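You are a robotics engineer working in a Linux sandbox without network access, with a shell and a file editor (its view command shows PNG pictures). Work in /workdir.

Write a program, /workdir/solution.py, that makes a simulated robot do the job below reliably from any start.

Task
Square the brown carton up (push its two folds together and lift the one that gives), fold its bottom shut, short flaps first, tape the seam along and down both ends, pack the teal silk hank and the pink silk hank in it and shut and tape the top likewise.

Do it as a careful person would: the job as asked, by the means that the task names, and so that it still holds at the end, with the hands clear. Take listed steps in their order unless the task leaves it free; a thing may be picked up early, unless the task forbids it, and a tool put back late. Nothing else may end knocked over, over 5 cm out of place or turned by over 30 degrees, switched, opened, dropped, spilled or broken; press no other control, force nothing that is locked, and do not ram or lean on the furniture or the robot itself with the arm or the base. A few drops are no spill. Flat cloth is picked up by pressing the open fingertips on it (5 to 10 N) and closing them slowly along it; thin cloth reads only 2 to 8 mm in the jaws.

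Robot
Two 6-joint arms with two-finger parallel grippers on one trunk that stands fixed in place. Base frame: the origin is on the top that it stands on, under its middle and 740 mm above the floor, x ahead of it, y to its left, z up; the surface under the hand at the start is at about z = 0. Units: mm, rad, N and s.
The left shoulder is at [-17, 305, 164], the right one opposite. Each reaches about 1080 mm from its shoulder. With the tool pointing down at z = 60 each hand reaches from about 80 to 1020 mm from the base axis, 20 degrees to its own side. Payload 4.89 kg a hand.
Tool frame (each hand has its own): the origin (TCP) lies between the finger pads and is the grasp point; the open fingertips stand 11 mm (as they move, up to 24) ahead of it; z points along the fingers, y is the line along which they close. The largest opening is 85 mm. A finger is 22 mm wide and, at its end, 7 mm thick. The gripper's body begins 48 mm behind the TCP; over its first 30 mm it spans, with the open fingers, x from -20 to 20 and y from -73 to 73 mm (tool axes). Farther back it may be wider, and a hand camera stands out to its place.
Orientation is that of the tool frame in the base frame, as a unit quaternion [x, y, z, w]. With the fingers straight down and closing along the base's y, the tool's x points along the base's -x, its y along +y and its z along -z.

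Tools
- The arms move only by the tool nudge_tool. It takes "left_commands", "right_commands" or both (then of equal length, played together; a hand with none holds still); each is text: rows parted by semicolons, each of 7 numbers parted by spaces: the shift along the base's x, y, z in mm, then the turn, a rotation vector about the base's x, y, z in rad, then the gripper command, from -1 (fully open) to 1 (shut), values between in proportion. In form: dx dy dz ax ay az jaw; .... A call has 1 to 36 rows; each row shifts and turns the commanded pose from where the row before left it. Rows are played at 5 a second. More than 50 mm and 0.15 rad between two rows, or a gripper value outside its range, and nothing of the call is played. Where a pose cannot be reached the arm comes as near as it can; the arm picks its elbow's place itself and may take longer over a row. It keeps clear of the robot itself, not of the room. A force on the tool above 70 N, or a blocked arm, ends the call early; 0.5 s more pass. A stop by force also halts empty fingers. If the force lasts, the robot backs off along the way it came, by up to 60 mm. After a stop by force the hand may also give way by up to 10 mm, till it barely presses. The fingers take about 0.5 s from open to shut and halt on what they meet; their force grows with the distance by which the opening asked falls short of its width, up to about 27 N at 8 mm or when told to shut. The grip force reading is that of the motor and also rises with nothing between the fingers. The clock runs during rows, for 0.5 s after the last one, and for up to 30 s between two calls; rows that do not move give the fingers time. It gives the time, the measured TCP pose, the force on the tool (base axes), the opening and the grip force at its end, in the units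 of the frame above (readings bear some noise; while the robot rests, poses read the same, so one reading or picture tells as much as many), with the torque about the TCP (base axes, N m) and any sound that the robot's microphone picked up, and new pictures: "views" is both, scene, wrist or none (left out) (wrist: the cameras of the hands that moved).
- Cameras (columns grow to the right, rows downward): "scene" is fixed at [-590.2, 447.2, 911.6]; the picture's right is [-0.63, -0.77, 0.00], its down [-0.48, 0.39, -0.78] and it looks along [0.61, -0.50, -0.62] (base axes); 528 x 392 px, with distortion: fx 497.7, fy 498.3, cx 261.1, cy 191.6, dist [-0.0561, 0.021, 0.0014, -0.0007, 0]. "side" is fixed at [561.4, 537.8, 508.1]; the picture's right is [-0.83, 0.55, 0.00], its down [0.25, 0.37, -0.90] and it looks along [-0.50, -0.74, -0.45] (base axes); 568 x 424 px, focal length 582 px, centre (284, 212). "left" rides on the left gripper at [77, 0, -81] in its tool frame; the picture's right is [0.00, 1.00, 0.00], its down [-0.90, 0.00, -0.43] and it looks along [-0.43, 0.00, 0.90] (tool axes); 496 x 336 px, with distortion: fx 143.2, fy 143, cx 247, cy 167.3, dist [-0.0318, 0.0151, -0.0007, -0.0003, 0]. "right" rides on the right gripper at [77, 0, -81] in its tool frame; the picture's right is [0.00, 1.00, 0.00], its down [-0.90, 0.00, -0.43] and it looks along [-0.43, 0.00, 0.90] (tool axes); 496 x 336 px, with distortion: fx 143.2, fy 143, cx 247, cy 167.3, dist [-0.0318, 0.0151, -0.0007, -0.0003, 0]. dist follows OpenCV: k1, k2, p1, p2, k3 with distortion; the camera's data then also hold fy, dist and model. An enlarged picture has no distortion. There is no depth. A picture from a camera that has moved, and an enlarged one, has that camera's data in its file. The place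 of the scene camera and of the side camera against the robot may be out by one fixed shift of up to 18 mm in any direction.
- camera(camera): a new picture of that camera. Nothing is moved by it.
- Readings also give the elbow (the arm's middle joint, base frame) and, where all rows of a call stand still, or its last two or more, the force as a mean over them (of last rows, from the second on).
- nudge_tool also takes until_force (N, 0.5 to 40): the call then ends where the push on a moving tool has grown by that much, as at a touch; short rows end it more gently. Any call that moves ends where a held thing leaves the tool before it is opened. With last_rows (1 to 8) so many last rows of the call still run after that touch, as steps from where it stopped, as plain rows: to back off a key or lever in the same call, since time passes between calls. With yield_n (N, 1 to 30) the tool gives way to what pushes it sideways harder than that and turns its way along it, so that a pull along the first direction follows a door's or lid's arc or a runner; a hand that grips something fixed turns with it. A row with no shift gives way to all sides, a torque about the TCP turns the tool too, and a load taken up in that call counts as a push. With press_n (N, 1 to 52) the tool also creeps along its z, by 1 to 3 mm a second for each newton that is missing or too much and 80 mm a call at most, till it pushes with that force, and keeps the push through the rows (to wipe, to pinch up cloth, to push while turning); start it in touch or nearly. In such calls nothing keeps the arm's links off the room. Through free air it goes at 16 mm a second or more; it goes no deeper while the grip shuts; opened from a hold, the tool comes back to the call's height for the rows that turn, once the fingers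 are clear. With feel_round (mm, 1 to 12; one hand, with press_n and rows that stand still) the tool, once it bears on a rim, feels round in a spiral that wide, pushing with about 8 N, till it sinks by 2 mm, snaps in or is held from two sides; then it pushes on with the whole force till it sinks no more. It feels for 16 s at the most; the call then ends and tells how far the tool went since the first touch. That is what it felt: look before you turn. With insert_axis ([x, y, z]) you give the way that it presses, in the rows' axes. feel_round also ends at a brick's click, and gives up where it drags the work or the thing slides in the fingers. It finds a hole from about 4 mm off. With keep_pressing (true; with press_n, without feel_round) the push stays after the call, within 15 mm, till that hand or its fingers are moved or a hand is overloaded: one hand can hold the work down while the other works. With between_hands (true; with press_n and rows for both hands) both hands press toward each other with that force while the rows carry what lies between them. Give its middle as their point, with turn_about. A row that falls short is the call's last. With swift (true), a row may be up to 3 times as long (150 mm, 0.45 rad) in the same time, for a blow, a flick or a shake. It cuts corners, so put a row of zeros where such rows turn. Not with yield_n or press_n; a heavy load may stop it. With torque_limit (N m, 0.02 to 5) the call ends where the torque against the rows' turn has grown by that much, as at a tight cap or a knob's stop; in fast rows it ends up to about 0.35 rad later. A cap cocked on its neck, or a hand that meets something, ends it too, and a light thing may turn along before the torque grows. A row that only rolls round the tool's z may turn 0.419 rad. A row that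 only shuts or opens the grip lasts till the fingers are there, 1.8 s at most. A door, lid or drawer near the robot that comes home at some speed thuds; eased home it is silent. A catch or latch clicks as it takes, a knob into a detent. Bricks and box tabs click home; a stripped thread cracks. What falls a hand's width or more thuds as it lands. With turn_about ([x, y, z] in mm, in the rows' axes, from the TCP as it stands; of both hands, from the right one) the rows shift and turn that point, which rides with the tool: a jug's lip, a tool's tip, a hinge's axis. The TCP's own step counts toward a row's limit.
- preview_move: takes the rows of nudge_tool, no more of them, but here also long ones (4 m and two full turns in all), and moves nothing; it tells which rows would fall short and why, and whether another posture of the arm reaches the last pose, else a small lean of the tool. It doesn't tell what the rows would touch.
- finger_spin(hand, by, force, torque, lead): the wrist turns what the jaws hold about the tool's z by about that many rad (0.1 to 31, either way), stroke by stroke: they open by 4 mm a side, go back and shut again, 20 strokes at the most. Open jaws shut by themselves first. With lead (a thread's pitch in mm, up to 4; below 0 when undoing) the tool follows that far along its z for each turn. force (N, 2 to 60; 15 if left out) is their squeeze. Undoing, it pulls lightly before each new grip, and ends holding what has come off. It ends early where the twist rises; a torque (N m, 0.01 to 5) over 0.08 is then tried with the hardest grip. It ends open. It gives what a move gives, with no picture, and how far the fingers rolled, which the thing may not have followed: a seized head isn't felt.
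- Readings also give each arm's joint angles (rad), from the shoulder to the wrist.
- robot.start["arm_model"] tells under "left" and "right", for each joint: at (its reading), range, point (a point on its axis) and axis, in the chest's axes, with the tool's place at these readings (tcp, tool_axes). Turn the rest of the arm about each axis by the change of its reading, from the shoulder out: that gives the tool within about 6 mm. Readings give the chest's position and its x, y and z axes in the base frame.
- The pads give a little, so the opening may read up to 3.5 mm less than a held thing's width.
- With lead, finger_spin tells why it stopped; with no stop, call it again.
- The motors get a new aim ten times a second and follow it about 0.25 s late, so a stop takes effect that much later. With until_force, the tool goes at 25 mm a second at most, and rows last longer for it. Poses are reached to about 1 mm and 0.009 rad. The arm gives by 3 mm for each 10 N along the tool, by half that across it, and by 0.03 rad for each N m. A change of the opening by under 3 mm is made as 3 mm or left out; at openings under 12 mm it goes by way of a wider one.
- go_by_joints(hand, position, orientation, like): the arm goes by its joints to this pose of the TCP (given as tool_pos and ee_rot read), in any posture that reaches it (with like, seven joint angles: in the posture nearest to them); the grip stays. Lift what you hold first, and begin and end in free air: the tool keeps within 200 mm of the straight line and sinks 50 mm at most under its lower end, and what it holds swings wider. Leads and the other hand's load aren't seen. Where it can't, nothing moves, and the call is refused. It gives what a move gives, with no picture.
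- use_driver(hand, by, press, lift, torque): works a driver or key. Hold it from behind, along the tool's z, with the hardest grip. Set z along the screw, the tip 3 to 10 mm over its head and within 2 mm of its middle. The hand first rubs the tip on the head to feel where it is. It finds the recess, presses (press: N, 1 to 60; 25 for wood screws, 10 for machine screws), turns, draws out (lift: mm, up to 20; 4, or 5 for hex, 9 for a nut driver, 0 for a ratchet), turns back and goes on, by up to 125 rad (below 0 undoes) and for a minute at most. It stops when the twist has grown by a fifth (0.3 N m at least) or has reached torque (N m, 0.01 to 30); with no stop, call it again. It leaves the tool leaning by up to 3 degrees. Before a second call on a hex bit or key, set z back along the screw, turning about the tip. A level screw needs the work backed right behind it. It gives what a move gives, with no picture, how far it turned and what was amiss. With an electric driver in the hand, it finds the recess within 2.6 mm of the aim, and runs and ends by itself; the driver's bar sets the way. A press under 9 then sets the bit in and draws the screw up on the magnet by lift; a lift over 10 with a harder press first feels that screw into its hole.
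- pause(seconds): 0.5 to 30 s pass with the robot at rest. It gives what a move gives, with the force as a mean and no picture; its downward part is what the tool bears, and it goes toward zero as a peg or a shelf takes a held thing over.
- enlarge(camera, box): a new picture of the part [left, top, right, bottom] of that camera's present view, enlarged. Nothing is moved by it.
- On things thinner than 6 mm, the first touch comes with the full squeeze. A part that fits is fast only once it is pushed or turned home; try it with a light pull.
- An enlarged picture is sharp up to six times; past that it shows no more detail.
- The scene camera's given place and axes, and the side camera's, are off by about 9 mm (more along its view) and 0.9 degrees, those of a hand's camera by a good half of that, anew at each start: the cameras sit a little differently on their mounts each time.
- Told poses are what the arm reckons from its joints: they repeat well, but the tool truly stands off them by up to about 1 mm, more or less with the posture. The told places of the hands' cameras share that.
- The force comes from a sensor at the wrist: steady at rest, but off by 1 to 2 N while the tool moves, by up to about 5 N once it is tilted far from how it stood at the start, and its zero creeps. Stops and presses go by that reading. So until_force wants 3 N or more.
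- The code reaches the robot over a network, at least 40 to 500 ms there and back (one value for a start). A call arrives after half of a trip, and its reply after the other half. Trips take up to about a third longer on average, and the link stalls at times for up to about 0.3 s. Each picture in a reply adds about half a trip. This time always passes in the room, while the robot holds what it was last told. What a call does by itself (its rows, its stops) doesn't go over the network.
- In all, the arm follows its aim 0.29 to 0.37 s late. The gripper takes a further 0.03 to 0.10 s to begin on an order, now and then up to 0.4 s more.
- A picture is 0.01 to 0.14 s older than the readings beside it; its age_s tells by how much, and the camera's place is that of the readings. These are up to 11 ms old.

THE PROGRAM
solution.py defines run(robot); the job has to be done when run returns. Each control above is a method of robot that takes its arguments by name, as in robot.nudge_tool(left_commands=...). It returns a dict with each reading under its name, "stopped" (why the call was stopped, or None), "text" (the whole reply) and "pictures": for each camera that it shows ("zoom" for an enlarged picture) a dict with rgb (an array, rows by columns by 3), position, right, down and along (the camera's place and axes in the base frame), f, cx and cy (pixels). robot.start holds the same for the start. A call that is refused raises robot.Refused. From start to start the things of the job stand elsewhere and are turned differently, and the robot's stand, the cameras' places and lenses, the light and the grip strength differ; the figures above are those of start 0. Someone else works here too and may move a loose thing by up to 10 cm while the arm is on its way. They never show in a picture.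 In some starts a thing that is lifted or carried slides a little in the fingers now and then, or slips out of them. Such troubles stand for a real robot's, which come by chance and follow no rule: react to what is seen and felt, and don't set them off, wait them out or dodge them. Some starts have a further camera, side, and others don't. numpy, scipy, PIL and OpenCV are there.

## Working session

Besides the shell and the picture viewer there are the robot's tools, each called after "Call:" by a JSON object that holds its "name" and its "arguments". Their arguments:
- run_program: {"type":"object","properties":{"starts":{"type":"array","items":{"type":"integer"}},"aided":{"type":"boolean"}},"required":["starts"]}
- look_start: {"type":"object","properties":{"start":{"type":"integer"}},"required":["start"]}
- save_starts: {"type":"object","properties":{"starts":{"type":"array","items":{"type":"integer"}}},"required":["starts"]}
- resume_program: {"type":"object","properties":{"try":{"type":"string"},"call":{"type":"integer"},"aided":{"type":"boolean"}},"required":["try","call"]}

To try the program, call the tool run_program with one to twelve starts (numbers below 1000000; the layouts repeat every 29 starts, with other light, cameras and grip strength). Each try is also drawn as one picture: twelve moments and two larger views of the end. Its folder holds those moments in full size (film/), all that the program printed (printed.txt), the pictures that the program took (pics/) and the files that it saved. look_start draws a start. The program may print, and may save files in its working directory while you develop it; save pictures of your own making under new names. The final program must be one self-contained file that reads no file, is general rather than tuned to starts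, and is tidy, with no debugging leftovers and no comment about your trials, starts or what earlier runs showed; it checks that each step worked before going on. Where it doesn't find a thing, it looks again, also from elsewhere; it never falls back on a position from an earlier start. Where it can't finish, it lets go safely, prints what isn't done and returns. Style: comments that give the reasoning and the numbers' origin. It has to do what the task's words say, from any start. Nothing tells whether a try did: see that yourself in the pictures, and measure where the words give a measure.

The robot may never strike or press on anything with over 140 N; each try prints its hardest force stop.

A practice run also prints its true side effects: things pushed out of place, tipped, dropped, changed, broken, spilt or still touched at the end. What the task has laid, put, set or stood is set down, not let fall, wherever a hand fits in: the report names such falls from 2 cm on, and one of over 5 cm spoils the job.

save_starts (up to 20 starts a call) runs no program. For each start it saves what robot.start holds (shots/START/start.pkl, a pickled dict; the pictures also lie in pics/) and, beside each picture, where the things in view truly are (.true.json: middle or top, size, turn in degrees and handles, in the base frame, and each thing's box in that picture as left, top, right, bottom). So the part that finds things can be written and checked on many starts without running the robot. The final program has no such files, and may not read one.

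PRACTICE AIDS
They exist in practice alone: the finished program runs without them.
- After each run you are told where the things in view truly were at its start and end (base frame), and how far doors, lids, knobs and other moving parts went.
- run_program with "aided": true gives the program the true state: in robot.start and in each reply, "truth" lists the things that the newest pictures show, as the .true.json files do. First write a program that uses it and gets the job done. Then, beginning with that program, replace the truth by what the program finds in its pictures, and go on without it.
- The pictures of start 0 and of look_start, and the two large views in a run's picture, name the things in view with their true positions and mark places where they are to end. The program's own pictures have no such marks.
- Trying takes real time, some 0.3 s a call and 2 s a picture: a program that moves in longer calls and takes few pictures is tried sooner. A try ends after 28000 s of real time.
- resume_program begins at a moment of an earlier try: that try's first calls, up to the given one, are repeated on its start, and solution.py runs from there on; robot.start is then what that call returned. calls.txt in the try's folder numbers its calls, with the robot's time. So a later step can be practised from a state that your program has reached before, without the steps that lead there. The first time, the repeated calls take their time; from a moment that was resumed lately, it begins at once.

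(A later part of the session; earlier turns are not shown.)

```bash
cd /workdir/src && cat p4_cell.py dev.py dev2.py mk dr drall show
```

```text
# ----------------------------------------------------------------------------------------------
# Looking and getting about
# ----------------------------------------------------------------------------------------------

HIGH = 330  # the TCP crosses the table at this height, with the fingertips 40 over the leaflet
REST = {"left": Pose(vec(370, 290, 380), frame(-Z, -X), 85), "right": Pose(vec(500, -380, 380), frame(-Z, -X), 85)}

Thing = namedtuple("Thing", "place model own")


def other(hand):
    return HANDS[hand == "left"]


def parts_of(thing):
    return placed(thing.model)(np.r_[thing.place.c[:2], thing.place.yaw, thing.own])


class Workplace:
    """Knows where the things are, looks for them and brings the hands to them."""

    def __init__(self, robot):
        self.robot = robot
        self.arms = Arms(robot)
        self.mounts = {hand: np.zeros(6) for hand in HANDS}
        self.things = {}
        self.board = []  # the board under the hanks, which has the carton's colour
        self.just_seen = None  # the thing that was measured last, as long as no hand has gone to it
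        self.missed_at = None  # where a look from close by last failed to find its thing

    def at(self, name):
        return self.things[name].place

    def expect(self, name, place=None, model=None):
        thing = self.things[name]
        self.things[name] = Thing(place or thing.place, *((model, model.own) if model else thing[1:]))

    # ---- Getting about

    def over(self, left=None, right=None, height=HIGH):
        """Brings hands to poses by way of the given height."""
        arms = self.arms
        goals = {hand: pose for hand, pose in zip(HANDS, (left, right)) if pose}
        risen, above = ({hand: poses[hand].at_height(max(height, poses[hand].p[2])) for hand in goals}
                        for poses in (arms.told, goals))
        arms.queue(**risen, step=40)
        for hand in goals:
            if min(room(hand, arms.by_joints(hand, risen[hand], above[hand], k)) for k in (0.2, 0.35, 0.5, 0.65, 0.8)) < 0:
                above[hand] = [REST[hand].open(goals[hand].w), above[hand]]
        arms.travel(**above)
        if any(pose.p[2] < height for pose in goals.values()):
            arms.move(**goals, rest=1)

    def obstacles(self, hand):
        return np.vstack([POST, self.arms.rods(other(hand))])

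    def roomiest(self, hand, choices, poses, clutter=POST):
        """The first of the choices whose poses leave the arm 35 mm of room, else the one with most.
        The clutter is light, so 15 mm of room to it count as enough."""
        obstacles = np.vstack([self.obstacles(hand), clutter - 20 * np.eye(7)[6]])
        most, best = 0, None
        for choice in choices:
            least = 35
            for pose in poses(choice):
                least = min(least, room(hand, pose, obstacles))
                if least <= most:
                    break
            else:
                most, best = least, choice
            if most == 35:
                break
        if best is None:
            raise Trouble(f"the {hand} hand has no room to work")
        return best

    def vantage(self, hand, target, eye, obstacles):
        """A roomy pose from which the camera sees the target, as near to eye as may be."""
        now, best = inverse(hand, self.arms.told[hand]), (-np.inf, REST[hand])
        for shift in [0 * X] + [size * heading(yaw)[0] for size in (70, 140, 220, 300) for yaw in range(0, 360, 45)]:
            sight = unit(target - eye - shift)
            for side in range(0, 360, 30):
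                R = frame(sight, heading(side)[0])
                pose = Pose(eye + shift - R @ CAMERA_AT, R, 85)
                q = inverse(hand, pose)
                if q is None or pose.p[2] < HIGH - 30:
                    continue
                score = -norm(shift) / 4 - (0 if now is None else 4 * abs(q - now).max())
                if score > best[0]:
                    line = np.r_[target, eye + shift + 150 * sight, 0][None]
                    clear = rod_gap(line, np.vstack([obstacles, arm_rods(hand, q, 85)[:5]]))
                    score += 3 * min(0, room(hand, pose, obstacles) - 45) + min(0, clear - 60)
                    best = max(best, (score, pose), key=lambda entry: entry[0])
        return best[1]

    # ---- Looking

    def view(self, hand, target=None, radius=0):
        """A hand camera's whole picture, or the enlarged part that shows so much round a target."""
        pose = self.arms.pose(hand)
        if target is None:
            picture = self.robot.camera(camera=hand)["pictures"][hand]
        else:
            whole = self.robot.start["pictures"][hand]
            size = vec(*whole["rgb"].shape[1::-1])
            x, y, z = (target - pose.p - pose.R @ CAMERA_AT) @ pose.R @ CAMERA_AXES
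            scale = whole["f"] / max(z, 20)
            half = size * min(scale * radius / size[1], 0.5)
            middle = np.clip(size / 2 + scale * vec(x, y), half, size - half)
            box = [int(v) for v in (*(middle - half), *(middle + half))]
            picture = self.robot.enlarge(camera=hand, box=box)["pictures"]["zoom"]
        view = View(picture, hand, pose)
        view.correct(self.mounts[hand])
        view.hidden = hidden_by(view, np.vstack([self.arms.rods(hand) for hand in HANDS]))
        return view

    def view_of(self, name, hand):
        corners = np.vstack(parts_of(self.things[name]))
        middle = (corners.min(0) + corners.max(0)) / 2
        return self.view(hand, middle, np.linalg.norm(corners - middle, axis=1).max() + 60)

    def sweep(self):
        """Views of the whole table, from six poses a hand that differ in place, roll and lean."""
        views = []
        for spot, side, lean in (((420, -380, 380), 180, 20), ((380, -330, 450), 150, -30), ((350, -420, 370), 90, 0),
                                 ((330, -350, 420), 40, -10), ((330, -330, 400), -105, -10), ((380, -400, 360), 180, -10)):
            side = heading(side)[0]
            right = Pose(vec(*spot), leaning(-side, lean, side), 85)
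            self.over(Pose(MIRROR @ right.p - 170 * Y, MIRROR @ right.R @ MIRROR, 85), right, 360)
            views += [self.view(hand) for hand in HANDS]
        return views

    def two_views(self, name, veer=0):
        """One view from nearly straight above, which shows the whole plan, and a slanting one for the heights."""
        c, top = self.at(name).c, np.vstack(parts_of(self.things[name]))[:, 2].max()
        target, height = c + top / 2 * Z, max(430, top + 230)
        eyes = [c + turn(Z, veer) @ eye for eye in (vec(-20, 60, height), vec(-100, -280, 430))]
        if c[0] > 330 and abs(c[1]) < 180:  # in easy reach of both arms
            left = self.vantage("left", target, eyes[0], POST)
            rods = arm_rods("left", inverse("left", left), 85)
            self.over(left, self.vantage("right", target, eyes[1], np.vstack([POST, rods])))
            return [self.view_of(name, hand) for hand in HANDS]
        hand, views = HANDS[int(c[1] < -330)], []
        rods = arm_rods(other(hand), inverse(other(hand), REST[other(hand)]), 85)
        for eye in (c + height * Z, c + turn(Z, veer) @ unit(vec(330, 0, 0) - c) * 250 + 430 * Z):
            self.over(**{**REST, hand: self.vantage(hand, target, eye, np.vstack([POST, rods]))})
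            views.append(self.view_of(name, hand))
        return views

    def find(self, name, views, models, anywhere=True):
        """The thing as the views show it, in the shape that fits best, or None."""
        lookalikes = []
        if name == "carton":
            lookalikes = self.board + parts_of(self.things["leaflet"]) + parts_of(self.things["gun"])
        sights = [Sight(view, models[0].colour, lookalikes) for view in views]
        fit, model = max(((locate(sights, model, self.at(name), anywhere), model) for model in models),
                         key=lambda entry: entry[0].merit)
        if fit.share > 0.55 and fit.doubt < 5:
            return Thing(Place(level(fit.numbers), fit.numbers[2]), model, fit.numbers[3:])
        return None

    def look(self, name, *models):
        """Measures a thing that may have any of these shapes. If it is not where it should be, it
        is looked for from another side, and then all over the table."""
        if self.just_seen == name and self.things[name].model in models:
            return self.things[name]
        views = self.two_views(name)
        thing = self.find(name, views, models) or self.find(name, views + self.two_views(name, -60), models)
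        if not thing or not thing.place.near(self.at(name), 70, 181):
            thing = thing or self.find(name, self.sweep(), models)
            if not thing:
                raise Trouble(f"the {name} is nowhere to be seen")
            self.things[name] = thing
            thing = self.find(name, self.two_views(name), models) or thing
        self.things[name], self.just_seen = thing, name
        return thing

    def approach(self, name, left, right, height, cameras=HANDS, slack=15):
        """Brings the hands close to a thing and makes sure that nobody has moved it meanwhile. A view
        from so near can mislead, so it is overruled once a look from above has contradicted it."""
        self.just_seen, (place, model, own) = None, self.things[name]
        self.over(left, right, height)
        thing = self.find(name, [self.view_of(name, hand) for hand in cameras], [model._replace(own=own)], False)
        if not (thing and thing.place.near(place, slack, 6)) and not (self.missed_at and self.missed_at.near(place, 5, 3)):
            self.missed_at = place
            raise Trouble(f"the {name} has moved")

    def press_down(self, hand, pose, more):
        """Lowers the fingertips until they touch, about at pose, and then by more (2 to 3 N a mm).
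        Returns the height that keeps this push."""
        arms = self.arms
        arms.move(**{hand: pose.by(9 * Z)}, step=20)
        if arms.move(**{hand: pose.by(-12 * Z)}, step=2, until_force=5):
            raise Trouble("the fingers met nothing")
        arms.move(**{hand: pose.at_height(arms.told[hand].p[2] - more)}, rest=1)
        return arms.told[hand].p[2]


# ================= DEV ONLY =================
import json as _json, pickle as _pickle, traceback as _tb, sys as _sys
from PIL import Image as _Image
np.set_printoptions(suppress=True, precision=1, linewidth=200)
DRY=False; STATE=None; STOP=99; LOG=[]
def log(*a): LOG.append(' '.join(map(str,a)))
def say(*a): log(*a); print(*a)
def caller():
    return '/'.join('%s:%d'%(f.name,f.lineno) for f in _tb.extract_stack() if f.name in vars(Job) and f.name!='complete')[-40:]
class Spy:
    def __init__(s,r):
        s._r=r; s.start=dict(r.start); s.Refused=r.Refused; s.n=0; s.T={}; s.read={}; s.calls=0; s.tag=''; s.fresh={}; s.note(r.start)
        s.start['pictures']={h:{'rgb':np.zeros((336,496,3)),'f':143} for h in HANDS}|(s.start.get('pictures') or {})
    def note(s,o):
        if o.get('truth'): s.fresh={t['name']:t for t in o['truth']}; s.T.update(s.fresh)
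        if 'left_tool_pos' in o: s.read={k:v for k,v in o.items() if k.startswith(('left_','right_')) or k=='t'}
    def __getattr__(s,name):
        f=getattr(s._r,name)
        def g(**k):
            o=f(**k); s.note(o); s.calls+=1
            if name in('camera','enlarge') and not DRY:
                p=list(o['pictures'].values())[0]; nm='v%03d_%s_%s'%(s.calls,k['camera'][0],s.tag)
                _Image.fromarray(p['rgb']).save(nm+'.png',compress_level=1)
                _json.dump({a:b for a,b in p.items() if a!='rgb'}|{'truth':o.get('truth'),'read':s.read,'hand':k['camera'],'call':s.calls},open(nm+'.json','w'),default=lambda o:o.tolist())
            if name=='nudge_tool':
                ex=[l[:110] for l in o['text'].split('\n') if not l.startswith(('t:','left_','right_','chest','stopped','hardest','stops so','left joints','right joints'))]
                stop=(o['stopped'] or '')[11:75].replace('the held thing left the tool; the command','LEFT')
                log('#%d %.1f'%(s.calls,o['t']),caller(),*['%s%s w%.0f'%(h[0],np.array(o[h+'_wrist_force']),o[h+'_gripper_width']) for h in HANDS if h+'_commands' in k],stop,*ex)
                ex=[l for l in ex if re.sub('heard: |rip|snap|, ','',l)]
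                if ex or stop and 'as was asked' not in o['stopped'] and 'LEFT' not in stop: print('    >>#%d'%s.calls,caller(),stop,ex)
            return o
        return g
def flaps(T=None):
    return ' '.join('%s=%d'%(''.join(w[0] for w in n[13:].split()).replace('f','F',n.startswith('brown carton front')),round(t['now'])) for n,t in sorted((T or SPY.T).items()) if 'now' in t and abs(t['now'])>1.5 and abs(t['now']-90)>1.5 and n[13:] not in('back wall','right wall'))
def snap(name,centre,radius,cam='scene'):
    if DRY: return
    SPY.tag='scene'; c=SPY.camera(camera=cam)['pictures'][cam]; d=np.asarray(centre,float)-c['position']; z=d@c['along']
    u=c['cx']+c['f']*(d@c['right'])/z; v=c['cy']+c['f']*(d@c['down'])/z; r=c['f']*radius/z; H,W=c['rgb'].shape[:2]
    SPY.tag=name; SPY.enlarge(camera=cam,box=[int(b) for b in(max(0,u-r*1.3),max(0,v-r),min(W,u+r*1.3),min(H,v+r))])
_play=Arms.play
_NAMES='foot sh up el fo w0 w1 w2 cam k f k f'.split()
def leafgap(r):
    if 'leaflet' not in JOB[0].things: return 99
    p=JOB[0].at('leaflet')
    e,t=p.axes; up=sin(31.5)*t+cos(31.5)*Z; P,rad=rod_points(r); q=abs((P-(p.c-94*t+155*up))@np.column_stack([up,e,np.cross(up,e)]))-vec(155,210,4)
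    return (np.linalg.norm(np.maximum(q,0),axis=1)-rad).min()
JOB=[None]
def _checked(s,**k):
    rows=s.rows
    worst={}; cur=dict(s.told)
    for i,row in enumerate(rows):
        cur.update(row)
        if i%2 and i<len(rows)-1: continue
        Rd={}
        for h in HANDS:
            q=inverse(h,cur[h])
            if q is None: worst[h+'ik']=(-1,cur[h].p); continue
            r=Rd[h]=arm_rods(h,q,cur[h].w)
            if h not in row: continue
            for key,v in(('wall',(742-r[:,[0,3]].max(1)-r[:,6]).min()-5),('ward',(725-r[:,[1,4]].max(1)-r[:,6]).min()),('self',min(rod_gap(r[5:],r[:3]),rod_gap(r[7:],r[4:5]))),('post',rod_gap(r[2:],POST)),('leaf',99 if 'slide_leaflet' in str(_tb.extract_stack()) else leafgap(r)),('sing',np.degrees(q[4])),('table',(r[1:9][:,[2,5]].min(1)-r[1:9,6]).min())):
                if v<10 and v<worst.get(h+key,(99,))[0]: worst[h+key]=(round(v),cur[h].p.round())
        if len(Rd)==2:
            g=rod_gap(Rd['left'][2:],Rd['right'][2:])
            if g<10 and g<worst.get('arms',(99,))[0]:
                worst['arms']=(round(g),min((rod_gap(Rd['left'][a:a+1],Rd['right'][b:b+1]),_NAMES[a],_NAMES[b]) for a in range(2,13) for b in range(2,13))[1:],i)
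    if worst: print('    !!',[f.name for f in _tb.extract_stack()[-5:-2]],worst)
    return _play(s,**k)
_run=run
def main(robot): _run(robot)
def run(robot):
    global SPY,DRY
    DRY=type(robot).__name__=='Fake'
    if DRY: Arms.play=_checked
    SPY=Spy(robot)
    try: main(SPY); say('END %d %.0fs'%(SPY.calls,SPY.read['t']),flaps())
    except Exception as e: say('EXC',repr(e)[:200],[(f.name,f.lineno) for f in _tb.extract_tb(e.__traceback__)][3:],[f.line[:130] for f in _tb.extract_tb(e.__traceback__) if f.name not in('move','play','travel','rows','_checked')][-1])
    finally:
        if not DRY: _pickle.dump((SPY.read,SPY.T),open('last.pkl','wb')); _pickle.dump(FINDS,open('finds.pkl','wb'))
        open('log.txt','w').write('\n'.join(LOG)+'\n')
        print((' '*150+'\n')*22)
NAMES={'leaflet':'carton leaflet','gun':'red tape gun','teal hank':'teal silk hank','pink hank':'pink silk hank','carton':'brown carton inside'}
MODELS={k:v for k,v in list(globals().items()) if isinstance(v,Model)}|HANKS|{n+'.'+f:getattr(e,f) for n,e in(('BOTTOM',BOTTOM),('TOP',TOP)) for f in End._fields[1:]}
def mname(m): return next(k for k,v in MODELS.items() if v.parts is m.parts and v.colour is m.colour and v.spread==m.spread)
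def true_place(T,name,shape,old=None):
    t=T.get(NAMES[name])
    if shape=='ON_END':
        if not all('brown carton '+k in T for k in('back top flap','front top flap')): return None
        a,b=[vec(*T['brown carton '+k]['pivot']) for k in('back top flap','front top flap')]; yaw=yaw_of(a-b)-90
        return Place(level(a+b)/2-45.5*heading(yaw)[0],yaw)
    if t is None: return None
    c=level(t.get('centre',t.get('top'))); yaw=t['yaw']; e,n=heading(yaw)
    if name=='gun': c=c+36.8*e+9.2*n
    if name=='carton':
        a=[T[k]['now'] if 'back' not in k else 180-T[k]['now'] for k in('brown carton left wall','brown carton right wall','brown carton back wall') if k in T]
        a=a[0] if a else 90
        if shape in('FLAT','TUBE'): c=c+39.5*n
        if shape!='FLAT': c=c+75*cos(a)*e
    if old is not None and name!='gun': yaw=old.yaw+wrap(yaw-old.yaw,180)
    return Place(c,yaw)
def dump(j):
    return _pickle.dumps({k:v for k,v in vars(j).items() if k not in('robot','arms','things','home','missed_at')}|{'things':{n:(tuple(t.place),mname(t.model),t.own) for n,t in j.things.items()},'home':{n:tuple(p) for n,p in getattr(j,'home',{}).items()}})
def restore(j,b):
    d=_pickle.loads(b); vars(j).update(d); j.things={n:Thing(Place(*p),MODELS[m],o) for n,(p,m,o) in d['things'].items()}; j.home={n:Place(*p) for n,p in d['home'].items()}
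_locate=locate; FITS=[]
def locate(*a):
    f=_locate(*a); FITS.append((f,a[1])); return f
def verdict(name,T):
    f,m=max(FITS,key=lambda e:e[0].merit); p=Place(level(f.numbers),f.numbers[2]); tp=true_place(T,name,mname(m),p)
    err=np.r_[(p.c-tp.c)[:2],wrap(p.yaw-tp.yaw)] if tp else np.zeros(3)
    return '%s %s err%s s%.2f d%.1f %s'%(mname(m),f.numbers.round().astype(int).tolist(),err.round(1).tolist() if tp else '?',f.share,f.doubt,flaps(T) if name=='carton' else ''),f,err
#HOOKS
FINDS=[]; _find=Job.find
def _f(s,name,views,models,anywhere=True):
    if DRY:
        t=s.things[name]
        return t if hasattr(s,'home') else t._replace(place=true_place(SPY.T,name,'FLAT') or Place(vec(200,-570,0),0))
    FITS.clear(); FINDS.append((name,[v.call for v in views],[(mname(m),m.own) for m in models],anywhere,dump(s))); r=_find(s,name,views,models,anywhere)
    T={}; [T.update(v.truth) for v in views]; text,f,err=verdict(name,T)
    (say if r is None or anywhere and (abs(err).max()>4 or f.share<.7) else log)('  %s#%d'%('look' if anywhere else 'near',SPY.calls),'' if r else 'NONE',text)
    return r
Job.find=_f
_view=Job.view
def _v(s,*a):
    f=_sys._getframe(1); SPY.tag=f.f_locals.get('name',f.f_code.co_name).split()[0]; v=_view(s,*a); v.call=SPY.calls; v.truth=SPY.fresh; return v
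Job.view=_v
_cm=camera_mounts
camera_mounts=lambda v:_cm(v) if not DRY else {h:np.zeros(6) for h in HANDS}
_gg=grip_on_gun
def grip_on_gun(v):
    if DRY: return GUN_GRIP
    g=_gg(v); (say if abs(g-GUN_GRIP).max()>3 else log)('  grip#%d'%SPY.calls,g); return g
_ts=taped_share
taped_share=lambda *a:1 if DRY else _ts(*a)
_complete=Job.complete; STEP=[0]
def _c(s,step,*a):
    JOB[0]=s; n=STEP[0]; STEP[0]+=1
    if STATE and n<STATE[0] or n>=STOP: return
    if STATE and n==STATE[0]: SPY.calls=STATE[1]; restore(s,STATE[2])
    def wrapped(*a):
        if not DRY: open('state_%d.txt'%SPY.calls,'w').write(repr((n,SPY.calls,dump(s))))
        try: return step(*a)
        except Trouble as t: say('  TROUBLE#%d'%SPY.calls,repr(t)[:120],[(f.name,f.lineno) for f in _tb.extract_tb(t.__traceback__) if f.name in vars(Job)]); raise
    say('%d:%s#%d'%(n,step.__name__,SPY.calls)); _complete(s,wrapped,*a)
Job.complete=_c
#!/bin/bash
# ./mk [run state]
cd /workdir/src; cat p?_*.py dev.py dev2.py > ../solution.py
[ -n "$1" ] && echo "STATE=$(cat $(ls -d ../runs/$1* | head -1)/state_$2.txt)" >> ../solution.py
cat e.py >> ../solution.py; python3 -m py_compile ../solution.py
#!/bin/bash
cd /workdir/src; timeout -s INT 90 python3 dry.py "$@" 2>&1| grep -v '^ *$' | cut -c1-220; echo dry done
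#!/bin/bash
cd /workdir/src; seq 0 28 | OMP_NUM_THREADS=1 xargs -P2 -I{} sh -c "./dr {} | grep -vE '^[0-9]+:|taped|^END|dry done|square.*rightself.: .[4-9]' | sed \"s/^ */{} /; s/'//g; s/array//g; s/wrapped, //\" | head -6"
#!/bin/bash
cd /workdir; n=${1:-$(ls runs | sort -V | tail -1 | cut -c1-3)}
for d in runs/$n*; do echo "== $d"; grep -v '^ *$' $d/printed.txt | cut -c1-${W:-170} | sed -z -E 's/\n([0-9]+:[a-z<])/ \1/g; s/([0-9]+):[a-z_<>]+#/\1#/g'; done; date +%T
```

```bash
cd /workdir/src && cat p5_job.py
```

```text
# ----------------------------------------------------------------------------------------------
# The job
# ----------------------------------------------------------------------------------------------

# Where the work is done. These follow from the arms' reach: only in the middle of the table can
# the hands face each other, and the leaflet has to make way for that.
LEAFLET_PARK = Place(vec(620, 325, 0), -90)
SQUARING = Place(vec(430, -122, 0), -72)  # turned so that neither wrist stretches out as the carton is stood up
BENCH = Place(vec(460, 5, 0), 0)  # leaves the gun 30 mm to the wall behind the table
GUN_READY = Place(vec(520, -450, 0), -70)


def along(places, count=6):
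    """Places spaced out along a way."""
    return [a.toward(b, k) for a, b in zip(places, places[1:]) for k in np.linspace(0, 1, count + 1)]


def pairs(poses):
    """A list of (left, right) as the two hands' waypoints."""
    return [list(way) for way in zip(*poses)]


def leaflet_grip(place, w):
    """The fingers astride the sheet's right edge, low enough not to tip it as it slides."""
    e, t = place.axes
    up = sin(31.5) * t + cos(31.5) * Z
    return Pose(place.c - 97 * t + 3 * Z + 130 * up + 200 * e, frame(-e * sin(58) - up * cos(58), up), w)


def clamp(middle, across, half, roll=0, lean=30):
    """Both hands' fingertips on opposite walls; across points from the left hand to the right.
    The fingers are spread, so that the carton follows a roll; 4 mm a side make 10 N."""
    poses = []
    for inward in (across, -across):
        R = turn(-across, roll) @ leaning(inward, lean, -inward)
        poses.append(Pose(middle - half * inward - R @ vec(-11, 0, 16), R, 70))
    return poses


def on_flap(hinge, inward, angle, lean, face=1, radius=55, w=30):
    """Fingertips on the outer (face 1) or inner (-1) side of a flap that is folded in by angle."""
    flap = sin(angle) * inward + cos(angle) * Z
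    normal = face * (sin(angle) * Z - cos(angle) * inward)
    R = leaning(inward, lean, -inward)
    tip = R[:, 2] * tip_length(w)
    depth = tip @ normal - 11 * abs(R[:, 0] @ normal)
    return Pose(hinge + flap * (radius - tip @ flap) + normal * (BOARD / 2 - depth), R, w)


def gun_grip(place, grip, w):
    """The hand on a gun that lies on its side with the roll's hub up."""
    axes = turn(Z, place.yaw)
    return Pose(place.c + 29 * Z + axes @ (grip[:3] - ROLL), axes @ leaning(X, grip[3], X), w)


def hank_grip(place, z, side, pitch, roll, w):
    """The fingers astride a hank's middle, only 11 mm past it, so that they fit beside another."""
    e = side * place.axes[0]
    R = turn(e, roll) @ leaning(e, pitch, e)
    return Pose(place.c + z * Z - 10 * R[:, 2], R, w)


class Job(Workplace):
    """Each step looks at its thing first. It returns True if nothing is left to do; otherwise it
    does what comes next and is called again, so that nothing counts as done before it was seen."""

    def survey(self):
        views = self.sweep()
        self.mounts = camera_mounts(views)
        for name, model in (*HANKS.items(), ("leaflet", LEAFLET), ("gun", GUN), ("carton", FLAT)):
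            # Of a model's two alike headings, the one that faces the robot is taken.
            self.things[name] = Thing(Place(BENCH.c, -90), model, model.own)
            self.things[name] = self.find(name, views, [model]) or self.look(name, model)
        self.home = {name: thing.place for name, thing in self.things.items()}
        teal, pink = (self.home[name] for name in HANKS)
        self.board = [block((-110, 110), (-95, 95), (0, 30)) @ turn(Z, teal.yaw).T + (teal.c + pink.c) / 2]
        return True

    # ---- Making room, and putting things back

    def slide_leaflet(self, goal):
        arms, place = self.arms, self.look("leaflet", LEAFLET).place
        if place.near(goal, 18, 5):
            return True
        grip, end = leaflet_grip(place, 60), leaflet_grip(goal, 60)
        watching = self.vantage("left", place.c + 130 * Z, vec(270, 200, 450), POST)
        self.approach("leaflet", watching, grip.by(-60 * grip.R[:, 2]), HIGH, ["left"])
        arms.move(right=grip, step=20)
        arms.move(right=grip.open(0), rest=3)
        lane = Place(vec(570, min(place.c[1], goal.c[1]) + 60, 0), -90)  # from here on it runs along the wall
        self.expect("leaflet", goal)
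        arms.move(right=[leaflet_grip(spot, 0) for spot in ([goal] if place.near(goal, 150, 45) else [lane, goal])], step=25)
        arms.move(right=end, rest=2)
        arms.move(right=end.by(-70 * end.R[:, 2]))
        return False

    def drag_gun(self, goal, slack):
        """Slides the gun along the table with two fingertips on its roll: its handle may point where
        no arm can follow, and what slides cannot fall."""
        arms, place = self.arms, self.look("gun", GUN).place
        if place.near(goal, slack, slack / 2):
            return True

        def fingers(spot, rise, side, lean):
            side = heading(spot.yaw + side)[0]
            R = leaning(side, lean, side)
            return Pose(spot.c - R @ vec(0, 0, tip_length(70)), R, 70).at_height(54 + rise + tip_drop(R, 70))

        # It is turned on the half of the way that is farther from the arm's foot.
        fetching = norm(goal.c - FOOT) > norm(place.c - FOOT)
        way = [place, Place((place.c + goal.c) / 2, place.yaw if fetching else goal.yaw), goal]
        style = self.roomiest("right", [(side, lean) for lean in (0, 12, -12, 24, -24, 35, -35) for side in range(0, 360, 15)],
                              lambda style: [fingers(place, 150, *style)] + [fingers(spot, 0, *style) for spot in along(way)])
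        self.approach("gun", REST["left"], fingers(place, 60, *style), 200, ["right"])
        z = self.press_down("right", fingers(place, 0, *style), 5)
        self.expect("gun", goal)
        arms.move(right=[fingers(spot, 0, *style).at_height(z) for spot in way[1:]], step=15, swing=0.08)
        arms.move(right=fingers(goal, 120, *style))
        return False

    def shelf(self):
        """The spot for the finished carton with most room to the leaflet's place, the board and
        the right arm's shoulder, which sweeps 215 mm round its foot."""
        leaflet, half = self.home["leaflet"], vec(HALF_LENGTH, HALF_WIDTH, 0)

        def gap(spot):
            t = leaflet.axes[1]
            return min((leaflet.c - spot) @ t - 98 - half @ abs(t), self.board[0][:, 1].min() - spot[1] - HALF_WIDTH,
                       norm(level(spot - half - FOOT)) - 215 + 30)

        return max((vec(x, y, 0) for x in range(200, 270, 10) for y in range(-190, -90, 10)), key=gap)

    def slide_carton_aside(self):
        arms, place, goal = self.arms, self.look("carton", TOP.shut).place, self.shelf()
        if norm(place.c - goal) < 15:
            return True
        R = frame(-Z, -place.axes[0])
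        way = [Pose(c + (TOP.top + tip_drop(R, 64)) * Z, R, 64) for c in (place.c, vec(place.c[0], goal[1], 0), goal)]
        self.approach("carton", way[0].by(60 * Z), REST["right"], 200, ["left"])
        z = self.press_down("left", way[0], 5)
        self.expect("carton", Place(goal, place.yaw))
        arms.move([pose.at_height(z) for pose in way[1:]], step=15)
        arms.move(way[-1].by(100 * Z))
        return False

    # ---- Squaring the carton up

    def open_carton(self):
        place, shape, own = self.look("carton", FLAT, TUBE, BOTTOM.open)
        if shape is FLAT and not place.near(SQUARING, 90, 181):
            self.pull_carton_out(place)
        elif shape is FLAT and not place.near(SQUARING, 12, 3.5):
            self.align_carton(place)
        elif shape is FLAT:
            self.square(place)
        elif shape is TUBE:
            self.stand_up(place)
        else:
            return self.centre_carton(122)
        return False

    @staticmethod
    def on_flat_carton(place, z_left, z_right):
        """Fingertips near both ends of the flat carton, the left ones leaning clear of the post."""
        e, t = place.axes
        return (Pose(place.c - 60 * e + 45 * t + z_left * Z, turn(t, -2) @ leaning(-t, 20, -t), 70),
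                Pose(place.c + 190 * e + z_right * Z, frame(-Z, -t), 40))

    def pull_carton_out(self, place):
        """One hand slides the flat carton to where the second can get at it."""
        def fingers(spot, z):
            return self.on_flat_carton(spot, z, z)[0]

        self.approach("carton", fingers(place, 90), REST["right"], HIGH, ["left"])
        z = self.press_down("left", fingers(place, 31), 5)
        goal = Place(SQUARING.c + vec(20, -38, 0), SQUARING.yaw)  # the far end trails, so aim beyond
        lane = Place(vec(380, (place.c[1] - 175) / 2, 0), place.yaw)  # first straight out, past the board
        self.expect("carton", goal)
        self.arms.move([fingers(spot, z) for spot in (lane, goal)], step=15)
        self.arms.move(fingers(goal, 150))

    def align_carton(self, place):
        self.approach("carton", *self.on_flat_carton(place, 60, 60), 150)
        heights = [self.press_down(hand, pose, 4) for hand, pose in zip(HANDS, self.on_flat_carton(place, 31, 35))]
        self.expect("carton", SQUARING)
        self.arms.move(*pairs(self.on_flat_carton(spot, *heights) for spot in along([place, SQUARING], 12)), step=12, rest=1)
        self.arms.move(*self.on_flat_carton(SQUARING, 150, 150))

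    def square(self, place):
        """The left fingertips stop one fold while the right ones push the other, which gives upward."""
        arms, e = self.arms, place.axes[0]
        fold, hinge = place.c - 106 * e + BOARD * Z, place.c + 106 * e + BOARD * Z

        def backstop(angle, squeeze):
            R = leaning(e, np.clip(angle - 50, 0, 44), -e)  # leans back as the wall rises toward it
            tip, z = R @ vec(-11, 0, 21), tip_drop(R, 40) + 0.5
            inset = ((z + tip[2] - BOARD) * cos(angle) - BOARD) / sin(angle) if angle > 60 else -BOARD
            return Pose(fold + e * (inset + squeeze) - tip, R, 40).at_height(z)

        def lifter(angle, squeeze, rise=0):
            R = leaning(e, np.interp(angle, [2, 90, 120], [0, 25, 55]), e)
            edge = hinge + 142 * (cos(angle) * e + sin(angle) * Z) + BOARD * (e + Z)
            return Pose(edge - squeeze * unit(edge - fold) - R @ vec(-11, 0, 10) + rise * Z, R, 40)

        ready = [backstop(2, -11), lifter(2, -19).at_height(23.1)]
        self.approach("carton", *[pose.by(40 * Z) for pose in ready], 150, slack=8)
        arms.move(*[[pose.by(10 * Z), pose] for pose in ready], step=10)
        # 8 mm a side make about 20 N, enough for the pads to carry the fold up by friction.
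        arms.move(backstop(2, 8), lifter(2, 8), step=3)
        arms.move(right=[lifter(angle, 8) for angle in (3, 4, 5, 6, 8, 10)], step=3)
        squeezes = [(angle, np.interp(angle, [10, 20, 30], [8, 0, -1])) for angle in range(15, 106, 5)]
        arms.move(*pairs((backstop(*s), lifter(*s)) for s in squeezes), step=14)
        # The creases spring back, so the right hand bends them on to about 140 degrees.
        arms.move(right=lifter(110, 0, -1))
        arms.move([arms.told["left"].by(-30 * e), arms.told["left"].by(-110 * e + 40 * Z)])
        arms.move(right=[lifter(angle, 0, -1) for angle in range(115, 131, 5)], step=14)
        arms.move(right=[lifter(angle, 0, -1) for angle in range(131, 145)], until_force=5)
        arms.move(right=[lifter(angle, -2, 2) for angle in range(130, 65, -5)], step=14)
        arms.move(right=arms.told["right"].by(20 * (e + Z)))
        self.expect("carton", Place(place.c + 12 * e, place.yaw), TUBE)

    def stand_up(self, place):
        """Rolls the opened carton by a quarter turn, onto the edges of its top flaps."""
        arms, e = self.arms, place.axes[0]
        self.approach("carton", *clamp(place.c + 135 * Z, e, HALF_LENGTH + 45), 230)
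        arms.move(*clamp(place.c + 75 * Z, e, HALF_LENGTH + 25, -45))
        arms.move(*clamp(place.c + 75 * Z, e, HALF_LENGTH - 4, -45), step=5, rest=2)
        arms.queue(*clamp(place.c + 130 * Z, e, HALF_LENGTH - 4, -45), step=20)
        c, e = SQUARING.c, SQUARING.axes[0]
        arms.queue(*pairs(clamp(c + 165 * Z, e, HALF_LENGTH - 4, roll) for roll in range(-45, 46, 5)), step=20)
        self.expect("carton", SQUARING, BOTTOM.open)
        arms.move(*clamp(c + 130 * Z, e, HALF_LENGTH - 4, 45), step=20)
        arms.move(*clamp(c + 120.5 * Z, e, HALF_LENGTH - 4, 45), step=3, rest=1)
        arms.move(*clamp(c + 120.5 * Z, e, HALF_LENGTH + 6, 45), step=3)
        arms.move(*clamp(c + 120.5 * Z, e, HALF_LENGTH + 40, 45))
        arms.travel(*clamp(c + 250 * Z, e, HALF_LENGTH + 50, lean=12))

    def centre_carton(self, z, slack=14):
        """Lifts the standing carton onto the bench by its end walls, at height z, unless it is there."""
        arms, place = self.arms, self.at("carton")
        if place.near(BENCH, slack, 4):
            return True

        def held(k, rise, gap, lean=12):
            spot = place.toward(BENCH, k)
            return clamp(spot.c + (z + rise) * Z, spot.axes[0], HALF_LENGTH + gap, lean=lean)

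        self.approach("carton", *held(0, 130, 30), z + 170)
        arms.move(*held(0, 0, 20))
        arms.move(*held(0, 0, -4), step=5, rest=2)
        self.expect("carton", BENCH)
        arms.move(*pairs([held(k, 8, -4) for k in np.linspace(0, 1, 13)] + [held(1, 0, -4)]), step=20, rest=2)
        arms.move(*held(1, 0, 8), step=3)
        arms.move(*pairs([held(1, 60, 10), held(1, 160, 20, 4)]))
        return False

    # ---- Flaps

    def fold_flaps(self, end):
        """Folds the short flaps in and then the long ones, which stay half open until they are taped."""
        place, shape, own = self.look("carton", *end[1:])
        if shape in (end.long_in, end.shut) and min(own[1:3]) > 30:
            return True
        if shape is end.open or self.jammed:
            self.fold_short_flaps(place, end)
        else:
            self.fold_long_flaps(place, end, min(own[1:3]))
        return False

    jammed = False  # whether the long flaps last ran against a short one

    def fold_short_flaps(self, place, end):
        e = place.axes[0]

        def on(angle):
            lean = np.interp(angle, [-15, 30, 120, 160], [8, 20, 20, 4])
            return [on_flap(place.c - 112 * inward + (end.top - 6) * Z, inward, angle, lean) for inward in (e, -e)]

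        self.approach("carton", *[pose.by(50 * Z) for pose in on(-15)], end.top + 120)
        self.expect("carton", model=end.short_in)
        self.jammed = False
        # Bent to 160 degrees they spring back to 88, just under the long flaps' hinges.
        self.arms.move(*pairs(on(angle) for angle in range(-15, 161, 5)), rest=2)
        self.arms.move(*pairs(on(angle) for angle in range(150, 59, -10)))

    def fold_long_flaps(self, place, end, now):
        arms, t = self.arms, place.axes[1]

        def on(angle, away=0, rise=0):
            return [on_flap(place.c - (77 + away) * inward + (end.top - 2 + rise) * Z, inward, angle, 28) for inward in (-t, t)]

        self.approach("carton", *on(now - 8, 30, 50), end.top + 120)
        arms.move(*pairs([on(now - 8, 30)] + [on(angle) for angle in np.linspace(now - 8, max(now - 8, -5), 6)]))
        if not arms.move(*pairs(on(angle) for angle in np.linspace(max(now, 0), max(now, 0) + 30, 7)), until_force=22):
            self.jammed = True
            raise Trouble("a short flap is in the way of the long ones")
        self.expect("carton", model=end.long_in)
        arms.move(*pairs(on(angle) for angle in np.linspace(max(now, 0) + 35, 95, 13)), rest=1)
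        arms.move(*pairs(on(angle) for angle in range(85, 24, -10)))

    def spread_long_flaps(self, place):
        """Makes room for the hand, which is wider than the carton: bent out to 70 degrees they stay at 33."""
        t = place.axes[1]

        def on(angle):
            return [on_flap(place.c - 77 * inward + (TOP.top - 2) * Z, inward, angle, 15, -1, 60) for inward in (-t, t)]

        self.approach("carton", *[pose.by(50 * Z) for pose in on(10)], 230)
        self.expect("carton", model=TOP.open)
        self.arms.move(*on(10), step=15)
        self.arms.move(*pairs(on(angle) for angle in range(5, -71, -5)), rest=1, until_force=15)
        self.arms.move(*pairs(on(angle) for angle in range(-60, -19, 10)))

    # ---- Turning the carton over

    def turn_over(self):
        # With its bottom up and its bottom down the carton has the same outline; it is the
        # quarter turn between them that tells which it is.
        place, shape, own = self.look("carton", ON_END, *((UPRIGHT, TOP.open) if self.tipped else (BOTTOM.shut,)))
        self.tipped |= shape is ON_END
        if shape is BOTTOM.shut:
            self.tip_over(place, 122, HALF_LENGTH, ON_END)
        elif shape is ON_END:
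            self.tip_over(place, HALF_LENGTH, 47.5, UPRIGHT)
        elif max(own[1:3]) > -22:
            self.spread_long_flaps(place)
        else:
            return True
        return False

    tipped = False

    def tip_over(self, place, before, after, shape):
        """A quarter turn, held by the middles of the long walls, whose height goes from before to after."""
        arms = self.arms

        def held(k, rise, gap):
            spot = place.toward(BENCH, k)
            middle = spot.c + (rise + before * cos(90 * k) + after * sin(90 * k)) * Z
            return clamp(middle, -spot.axes[1], HALF_WIDTH + gap, 45 - 90 * k)

        self.approach("carton", *held(0, 40, 40), 280)
        arms.move(*held(0, 0, 12))
        arms.move(*held(0, 0, -4), step=4, rest=2)
        self.expect("carton", BENCH, shape)
        arms.queue(*pairs(held(k, 8, -4) for k in np.linspace(0, 1, 19)), step=20)
        arms.move(*held(1, 0, -4), step=3, rest=1)
        arms.move(*held(1, 0, 6), step=3)
        arms.move(*held(1, 20, 40))

    # ---- Taping

    def seal(self, end):
        """Shuts and tapes one end. A strip that came out short or was broken off gets a whole one over it."""
        if self.things["carton"].model is end.shut and self.look("carton", *end[1:]).model is end.shut and self.is_taped(end):
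            return True
        if self.drag_gun(GUN_READY, 30) and self.fold_flaps(end) and self.centre_carton(end.top - 47):
            self.tape(end)
        return False

    def tape(self, end):
        arms, top = self.arms, end.top
        c, (e, t) = self.at("carton").c, self.at("carton").axes
        grip = GUN_GRIP

        def across_seam(rise, w=64):
            R = leaning(e, 30, -e)
            return Pose(c - 20 * e + (top + rise) * Z - R @ vec(11, 0, tip_length(64)), R, w)

        def beside_seam(rise, w=80):
            R = leaning(-t, 25, t)
            return Pose(c + 64 * t + (top + rise) * Z - R @ vec(11, 0, tip_length(80)), R, w)

        def roller(s, z, tilt):
            """The roller's middle s along the seam from the carton's middle and z over it, and the gun
            tilted back from upright. Its radius is 12.5, so it meets the end walls at 126.5."""
            nose, back = e * sin(tilt) - Z * cos(tilt), Z * sin(tilt) + e * cos(tilt)
            axes = np.column_stack([nose, back, np.cross(nose, back)])
            return Pose(c - s * e + (top + z) * Z + axes @ grip[:3], axes @ leaning(X, grip[3], X), 0)

        def rolling(*spots):
            return [roller(*spot) for spot in spots]

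        # The left hand holds both long flaps down with 15 N, which also keeps the carton from sliding.
        lying = gun_grip(self.at("gun"), grip, 50)
        self.approach("gun", across_seam(70), lying.by(70 * Z), top + 120, ["right"], 8)
        arms.move([across_seam(50), across_seam(-10)], lying, step=8, rest=1)
        arms.move(right=lying.open(0), rest=2)
        with self.carrying("right", "gun", 12, lying):
            arms.move(right=[lying.by(45 * Z).open(0), roller(-150, 130 - top, 5).by(-120 * t), roller(-138, -57, 5)], **FAST)
            grip = grip_on_gun(self.view("right"))
            # The gun gives 1.65 mm a newton across its nose and 0.45 along it, so these numbers press
            # with 5 N on the walls and 6 to 9 N on the flaps. The roller hops round the corners.
            arms.heard = ""
            arms.queue(right=rolling((-128, -57, 5), (-117, -57, 5)), step=10, rest=1)
            arms.queue(right=roller(-117, -4, 5), step=11)
            arms.queue(right=rolling((-124, 4, 5), (-120, 18, 5), (-104, 18, 5), (-102, 9, 5)), rest=1)
            arms.queue(right=roller(-30, 9, 5), step=19)
            # Now the roller keeps the flaps down, and the left hand gets out of its way.
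            arms.queue([across_seam(0, 85), across_seam(45, 85)], **FAST)
            arms.queue([across_seam(60, 85).by(100 * t), beside_seam(30).by(30 * t)], between=arms.by_joints, **FAST)
            arms.move([beside_seam(8), beside_seam(-2), beside_seam(-10)], step=40)
            self.expect("carton", model=end.shut)
            grip = grip_on_gun(self.view("right"))
            arms.queue(right=rolling((10, 8.5, 20), (50, 6.5, 40), (95, 4.5, 54), (112, 4.5, 54)), step=20, swing=0.145)
            arms.queue(right=rolling((134, 5, 54), (134, -16, 54), (122, -16, 54)), step=12, rest=1)
            arms.queue(right=roller(122, -57, 54), step=11)
            arms.queue(right=roller(123.5, -57, 36), swing=0.07, rest=1)  # righting the gun brings the blade onto the tape
            lying = gun_grip(GUN_READY, grip, 0)
            arms.queue(right=rolling((136, -57, 36), (136, 30, 25)) + [roller(60, 40, 20).by(-100 * t), lying.by(60 * Z)], **FAST)
            arms.queue(right=lying.by(18 * Z))
            arms.move(right=lying, step=6, rest=1)
        self.expect("gun", GUN_READY)
        arms.move(right=lying.open(45), rest=2)
        arms.move(beside_seam(100, 85).by(30 * t), lying.open(45).by(120 * Z))

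    def is_taped(self, end):
        """Whether orange tape covers the seam from end to end and 40 mm down both end walls."""
        c, (e, t) = self.at("carton").c + end.top * Z, self.at("carton").axes
        # Each camera looks back at an end wall; the far one keeps its housing 20 mm off the room's wall.
        outs = (-200, min(160, TABLE_MAX[0] - 125 - c[0]))
        self.over(*[Pose(c + out * e + 70 * Z, frame(-Z, out * e), 85) for out in outs], end.top + 100)
        share = []
        for hand, outward in zip(HANDS, (-e, e)):
            edge = c + HALF_LENGTH * outward
            view = self.view(hand, edge - 20 * outward, 130)
            share += [taped_share(view, edge - 6 * outward, c, t), taped_share(view, edge - 10 * Z, edge - 40 * Z, t)]
        print('   taped', share)
        return min(share) > 0.9

    # ---- Packing

    def pack(self, name, offset):
        """Lays a hank across the carton, offset from its middle, where the short flaps will clear it."""
        arms = self.arms
        box = self.look("carton", TOP.open).place
        place, _, (z,) = self.look(name, HANKS[name])
        goal = Place(box.c + offset * box.axes[0], box.yaw + 90)
        if norm(place.c - goal.c) < 12 and abs(wrap(place.yaw - goal.yaw, 180)) < 8:
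            return True
        styles = [(side, pitch, roll) for roll in (0, 12, -12, 24, -24) for pitch in (10, 18, 3) for side in (1, -1)]
        style = self.roomiest("left", styles, lambda style: [hank_grip(place, height, *style, 72) for height in (z, 130, 240)])
        side = self.roomiest("left", (1, -1), lambda side: [hank_grip(goal, height, side, style[1], 0, 48) for height in (27, 240)])
        self.approach(name, hank_grip(place, z + 80, *style, 72), REST["right"], 250, ["left"], 6)
        lying = hank_grip(place, z, *style, 72)
        arms.move(lying, step=15)
        arms.move(lying.open(0), rest=1)
        with self.carrying("left", name, 20, lying):
            arms.queue(hank_grip(place, 215, *style, 0), **FAST)  # 25 mm over the flaps
            arms.queue(hank_grip(goal, 215, side, style[1], 0, 0), rest=1, between=arms.by_joints, **FAST)
            arms.queue(hank_grip(goal, 45, side, style[1], 0, 0))
            arms.move(hank_grip(goal, 28, side, style[1], 0, 0), step=6)
        self.expect(name, goal)
        arms.move(arms.told["left"].open(55).by(2 * unit(goal.c - box.c)), rest=2)
        arms.move(arms.told["left"].at_height(250), step=20)
        return False

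    # ---- When something goes wrong

    @contextmanager
    def carrying(self, hand, name, least_opening, source):
        """Watches that the thing stays in the fingers. On other trouble it is taken back to its source."""
        arms = self.arms
        arms.least_opening[hand] = least_opening
        try:
            arms.check_loads()
            yield
        except Dropped:
            self.expect(name, Place(level(arms.told[hand].p), self.at(name).yaw))
            raise
        except Trouble:
            self.over(**{hand: source.by(30 * Z).open(0)}, height=420)
            arms.move(**{hand: source.open(0)}, step=5, until_force=8)
            arms.move(**{hand: arms.told[hand].open(source.w)}, rest=2)
            raise
        finally:
            arms.least_opening.pop(hand, None)

    def back_off(self):
        """Draws both hands back along their fingers and up, clear of whatever they touch."""
        arms = self.arms
        self.just_seen, arms.rows = None, []
        arms.adopt(HANDS)
        for hand in HANDS:
            pose = arms.told[hand]
            with suppress(Trouble):
                arms.move(**{hand: pose.by(30 * unit(Z - pose.R[:, 2]))}, step=10)

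    def complete(self, step, *arguments):
        """Repeats a step until it finds its work done; gives up on the sixth trouble."""
        troubles = 0
        for _ in range(24):
            try:
                if step(*arguments):
                    return
            except (Trouble, self.robot.Refused) as trouble:
                self.back_off()
                troubles += 1
                if troubles == 6:
                    raise Trouble(trouble) from None
        raise Trouble("it would not come right")


def run(robot):
    job = Job(robot)
    work = [("find the things", job.survey),
            ("move the leaflet aside", job.slide_leaflet, LEAFLET_PARK),
            ("square the carton up", job.open_carton),
            ("fold the bottom shut", job.fold_flaps, BOTTOM),
            ("tape the bottom", job.seal, BOTTOM),
            ("turn the carton over", job.turn_over),
            ("pack the teal hank", job.pack, "teal hank", 29),
            ("pack the pink hank", job.pack, "pink hank", -29),
            ("fold the top shut", job.fold_flaps, TOP),
            ("tape the top", job.seal, TOP)]
    tidying = [("put the gun back", lambda: job.drag_gun(job.home["gun"], 16)),
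               ("move the carton aside", job.slide_carton_aside),
               ("put the leaflet back", lambda: job.slide_leaflet(job.home["leaflet"]))]
    for number, (what, *step) in enumerate(work + tidying):
        try:
            job.complete(*step)
        except Trouble as trouble:
            print(f"Could not {what}: {trouble}. Not done:", ", ".join(entry[0] for entry in (work + tidying)[number:]))
            break
    with suppress(Trouble):
        job.over(**REST)
```

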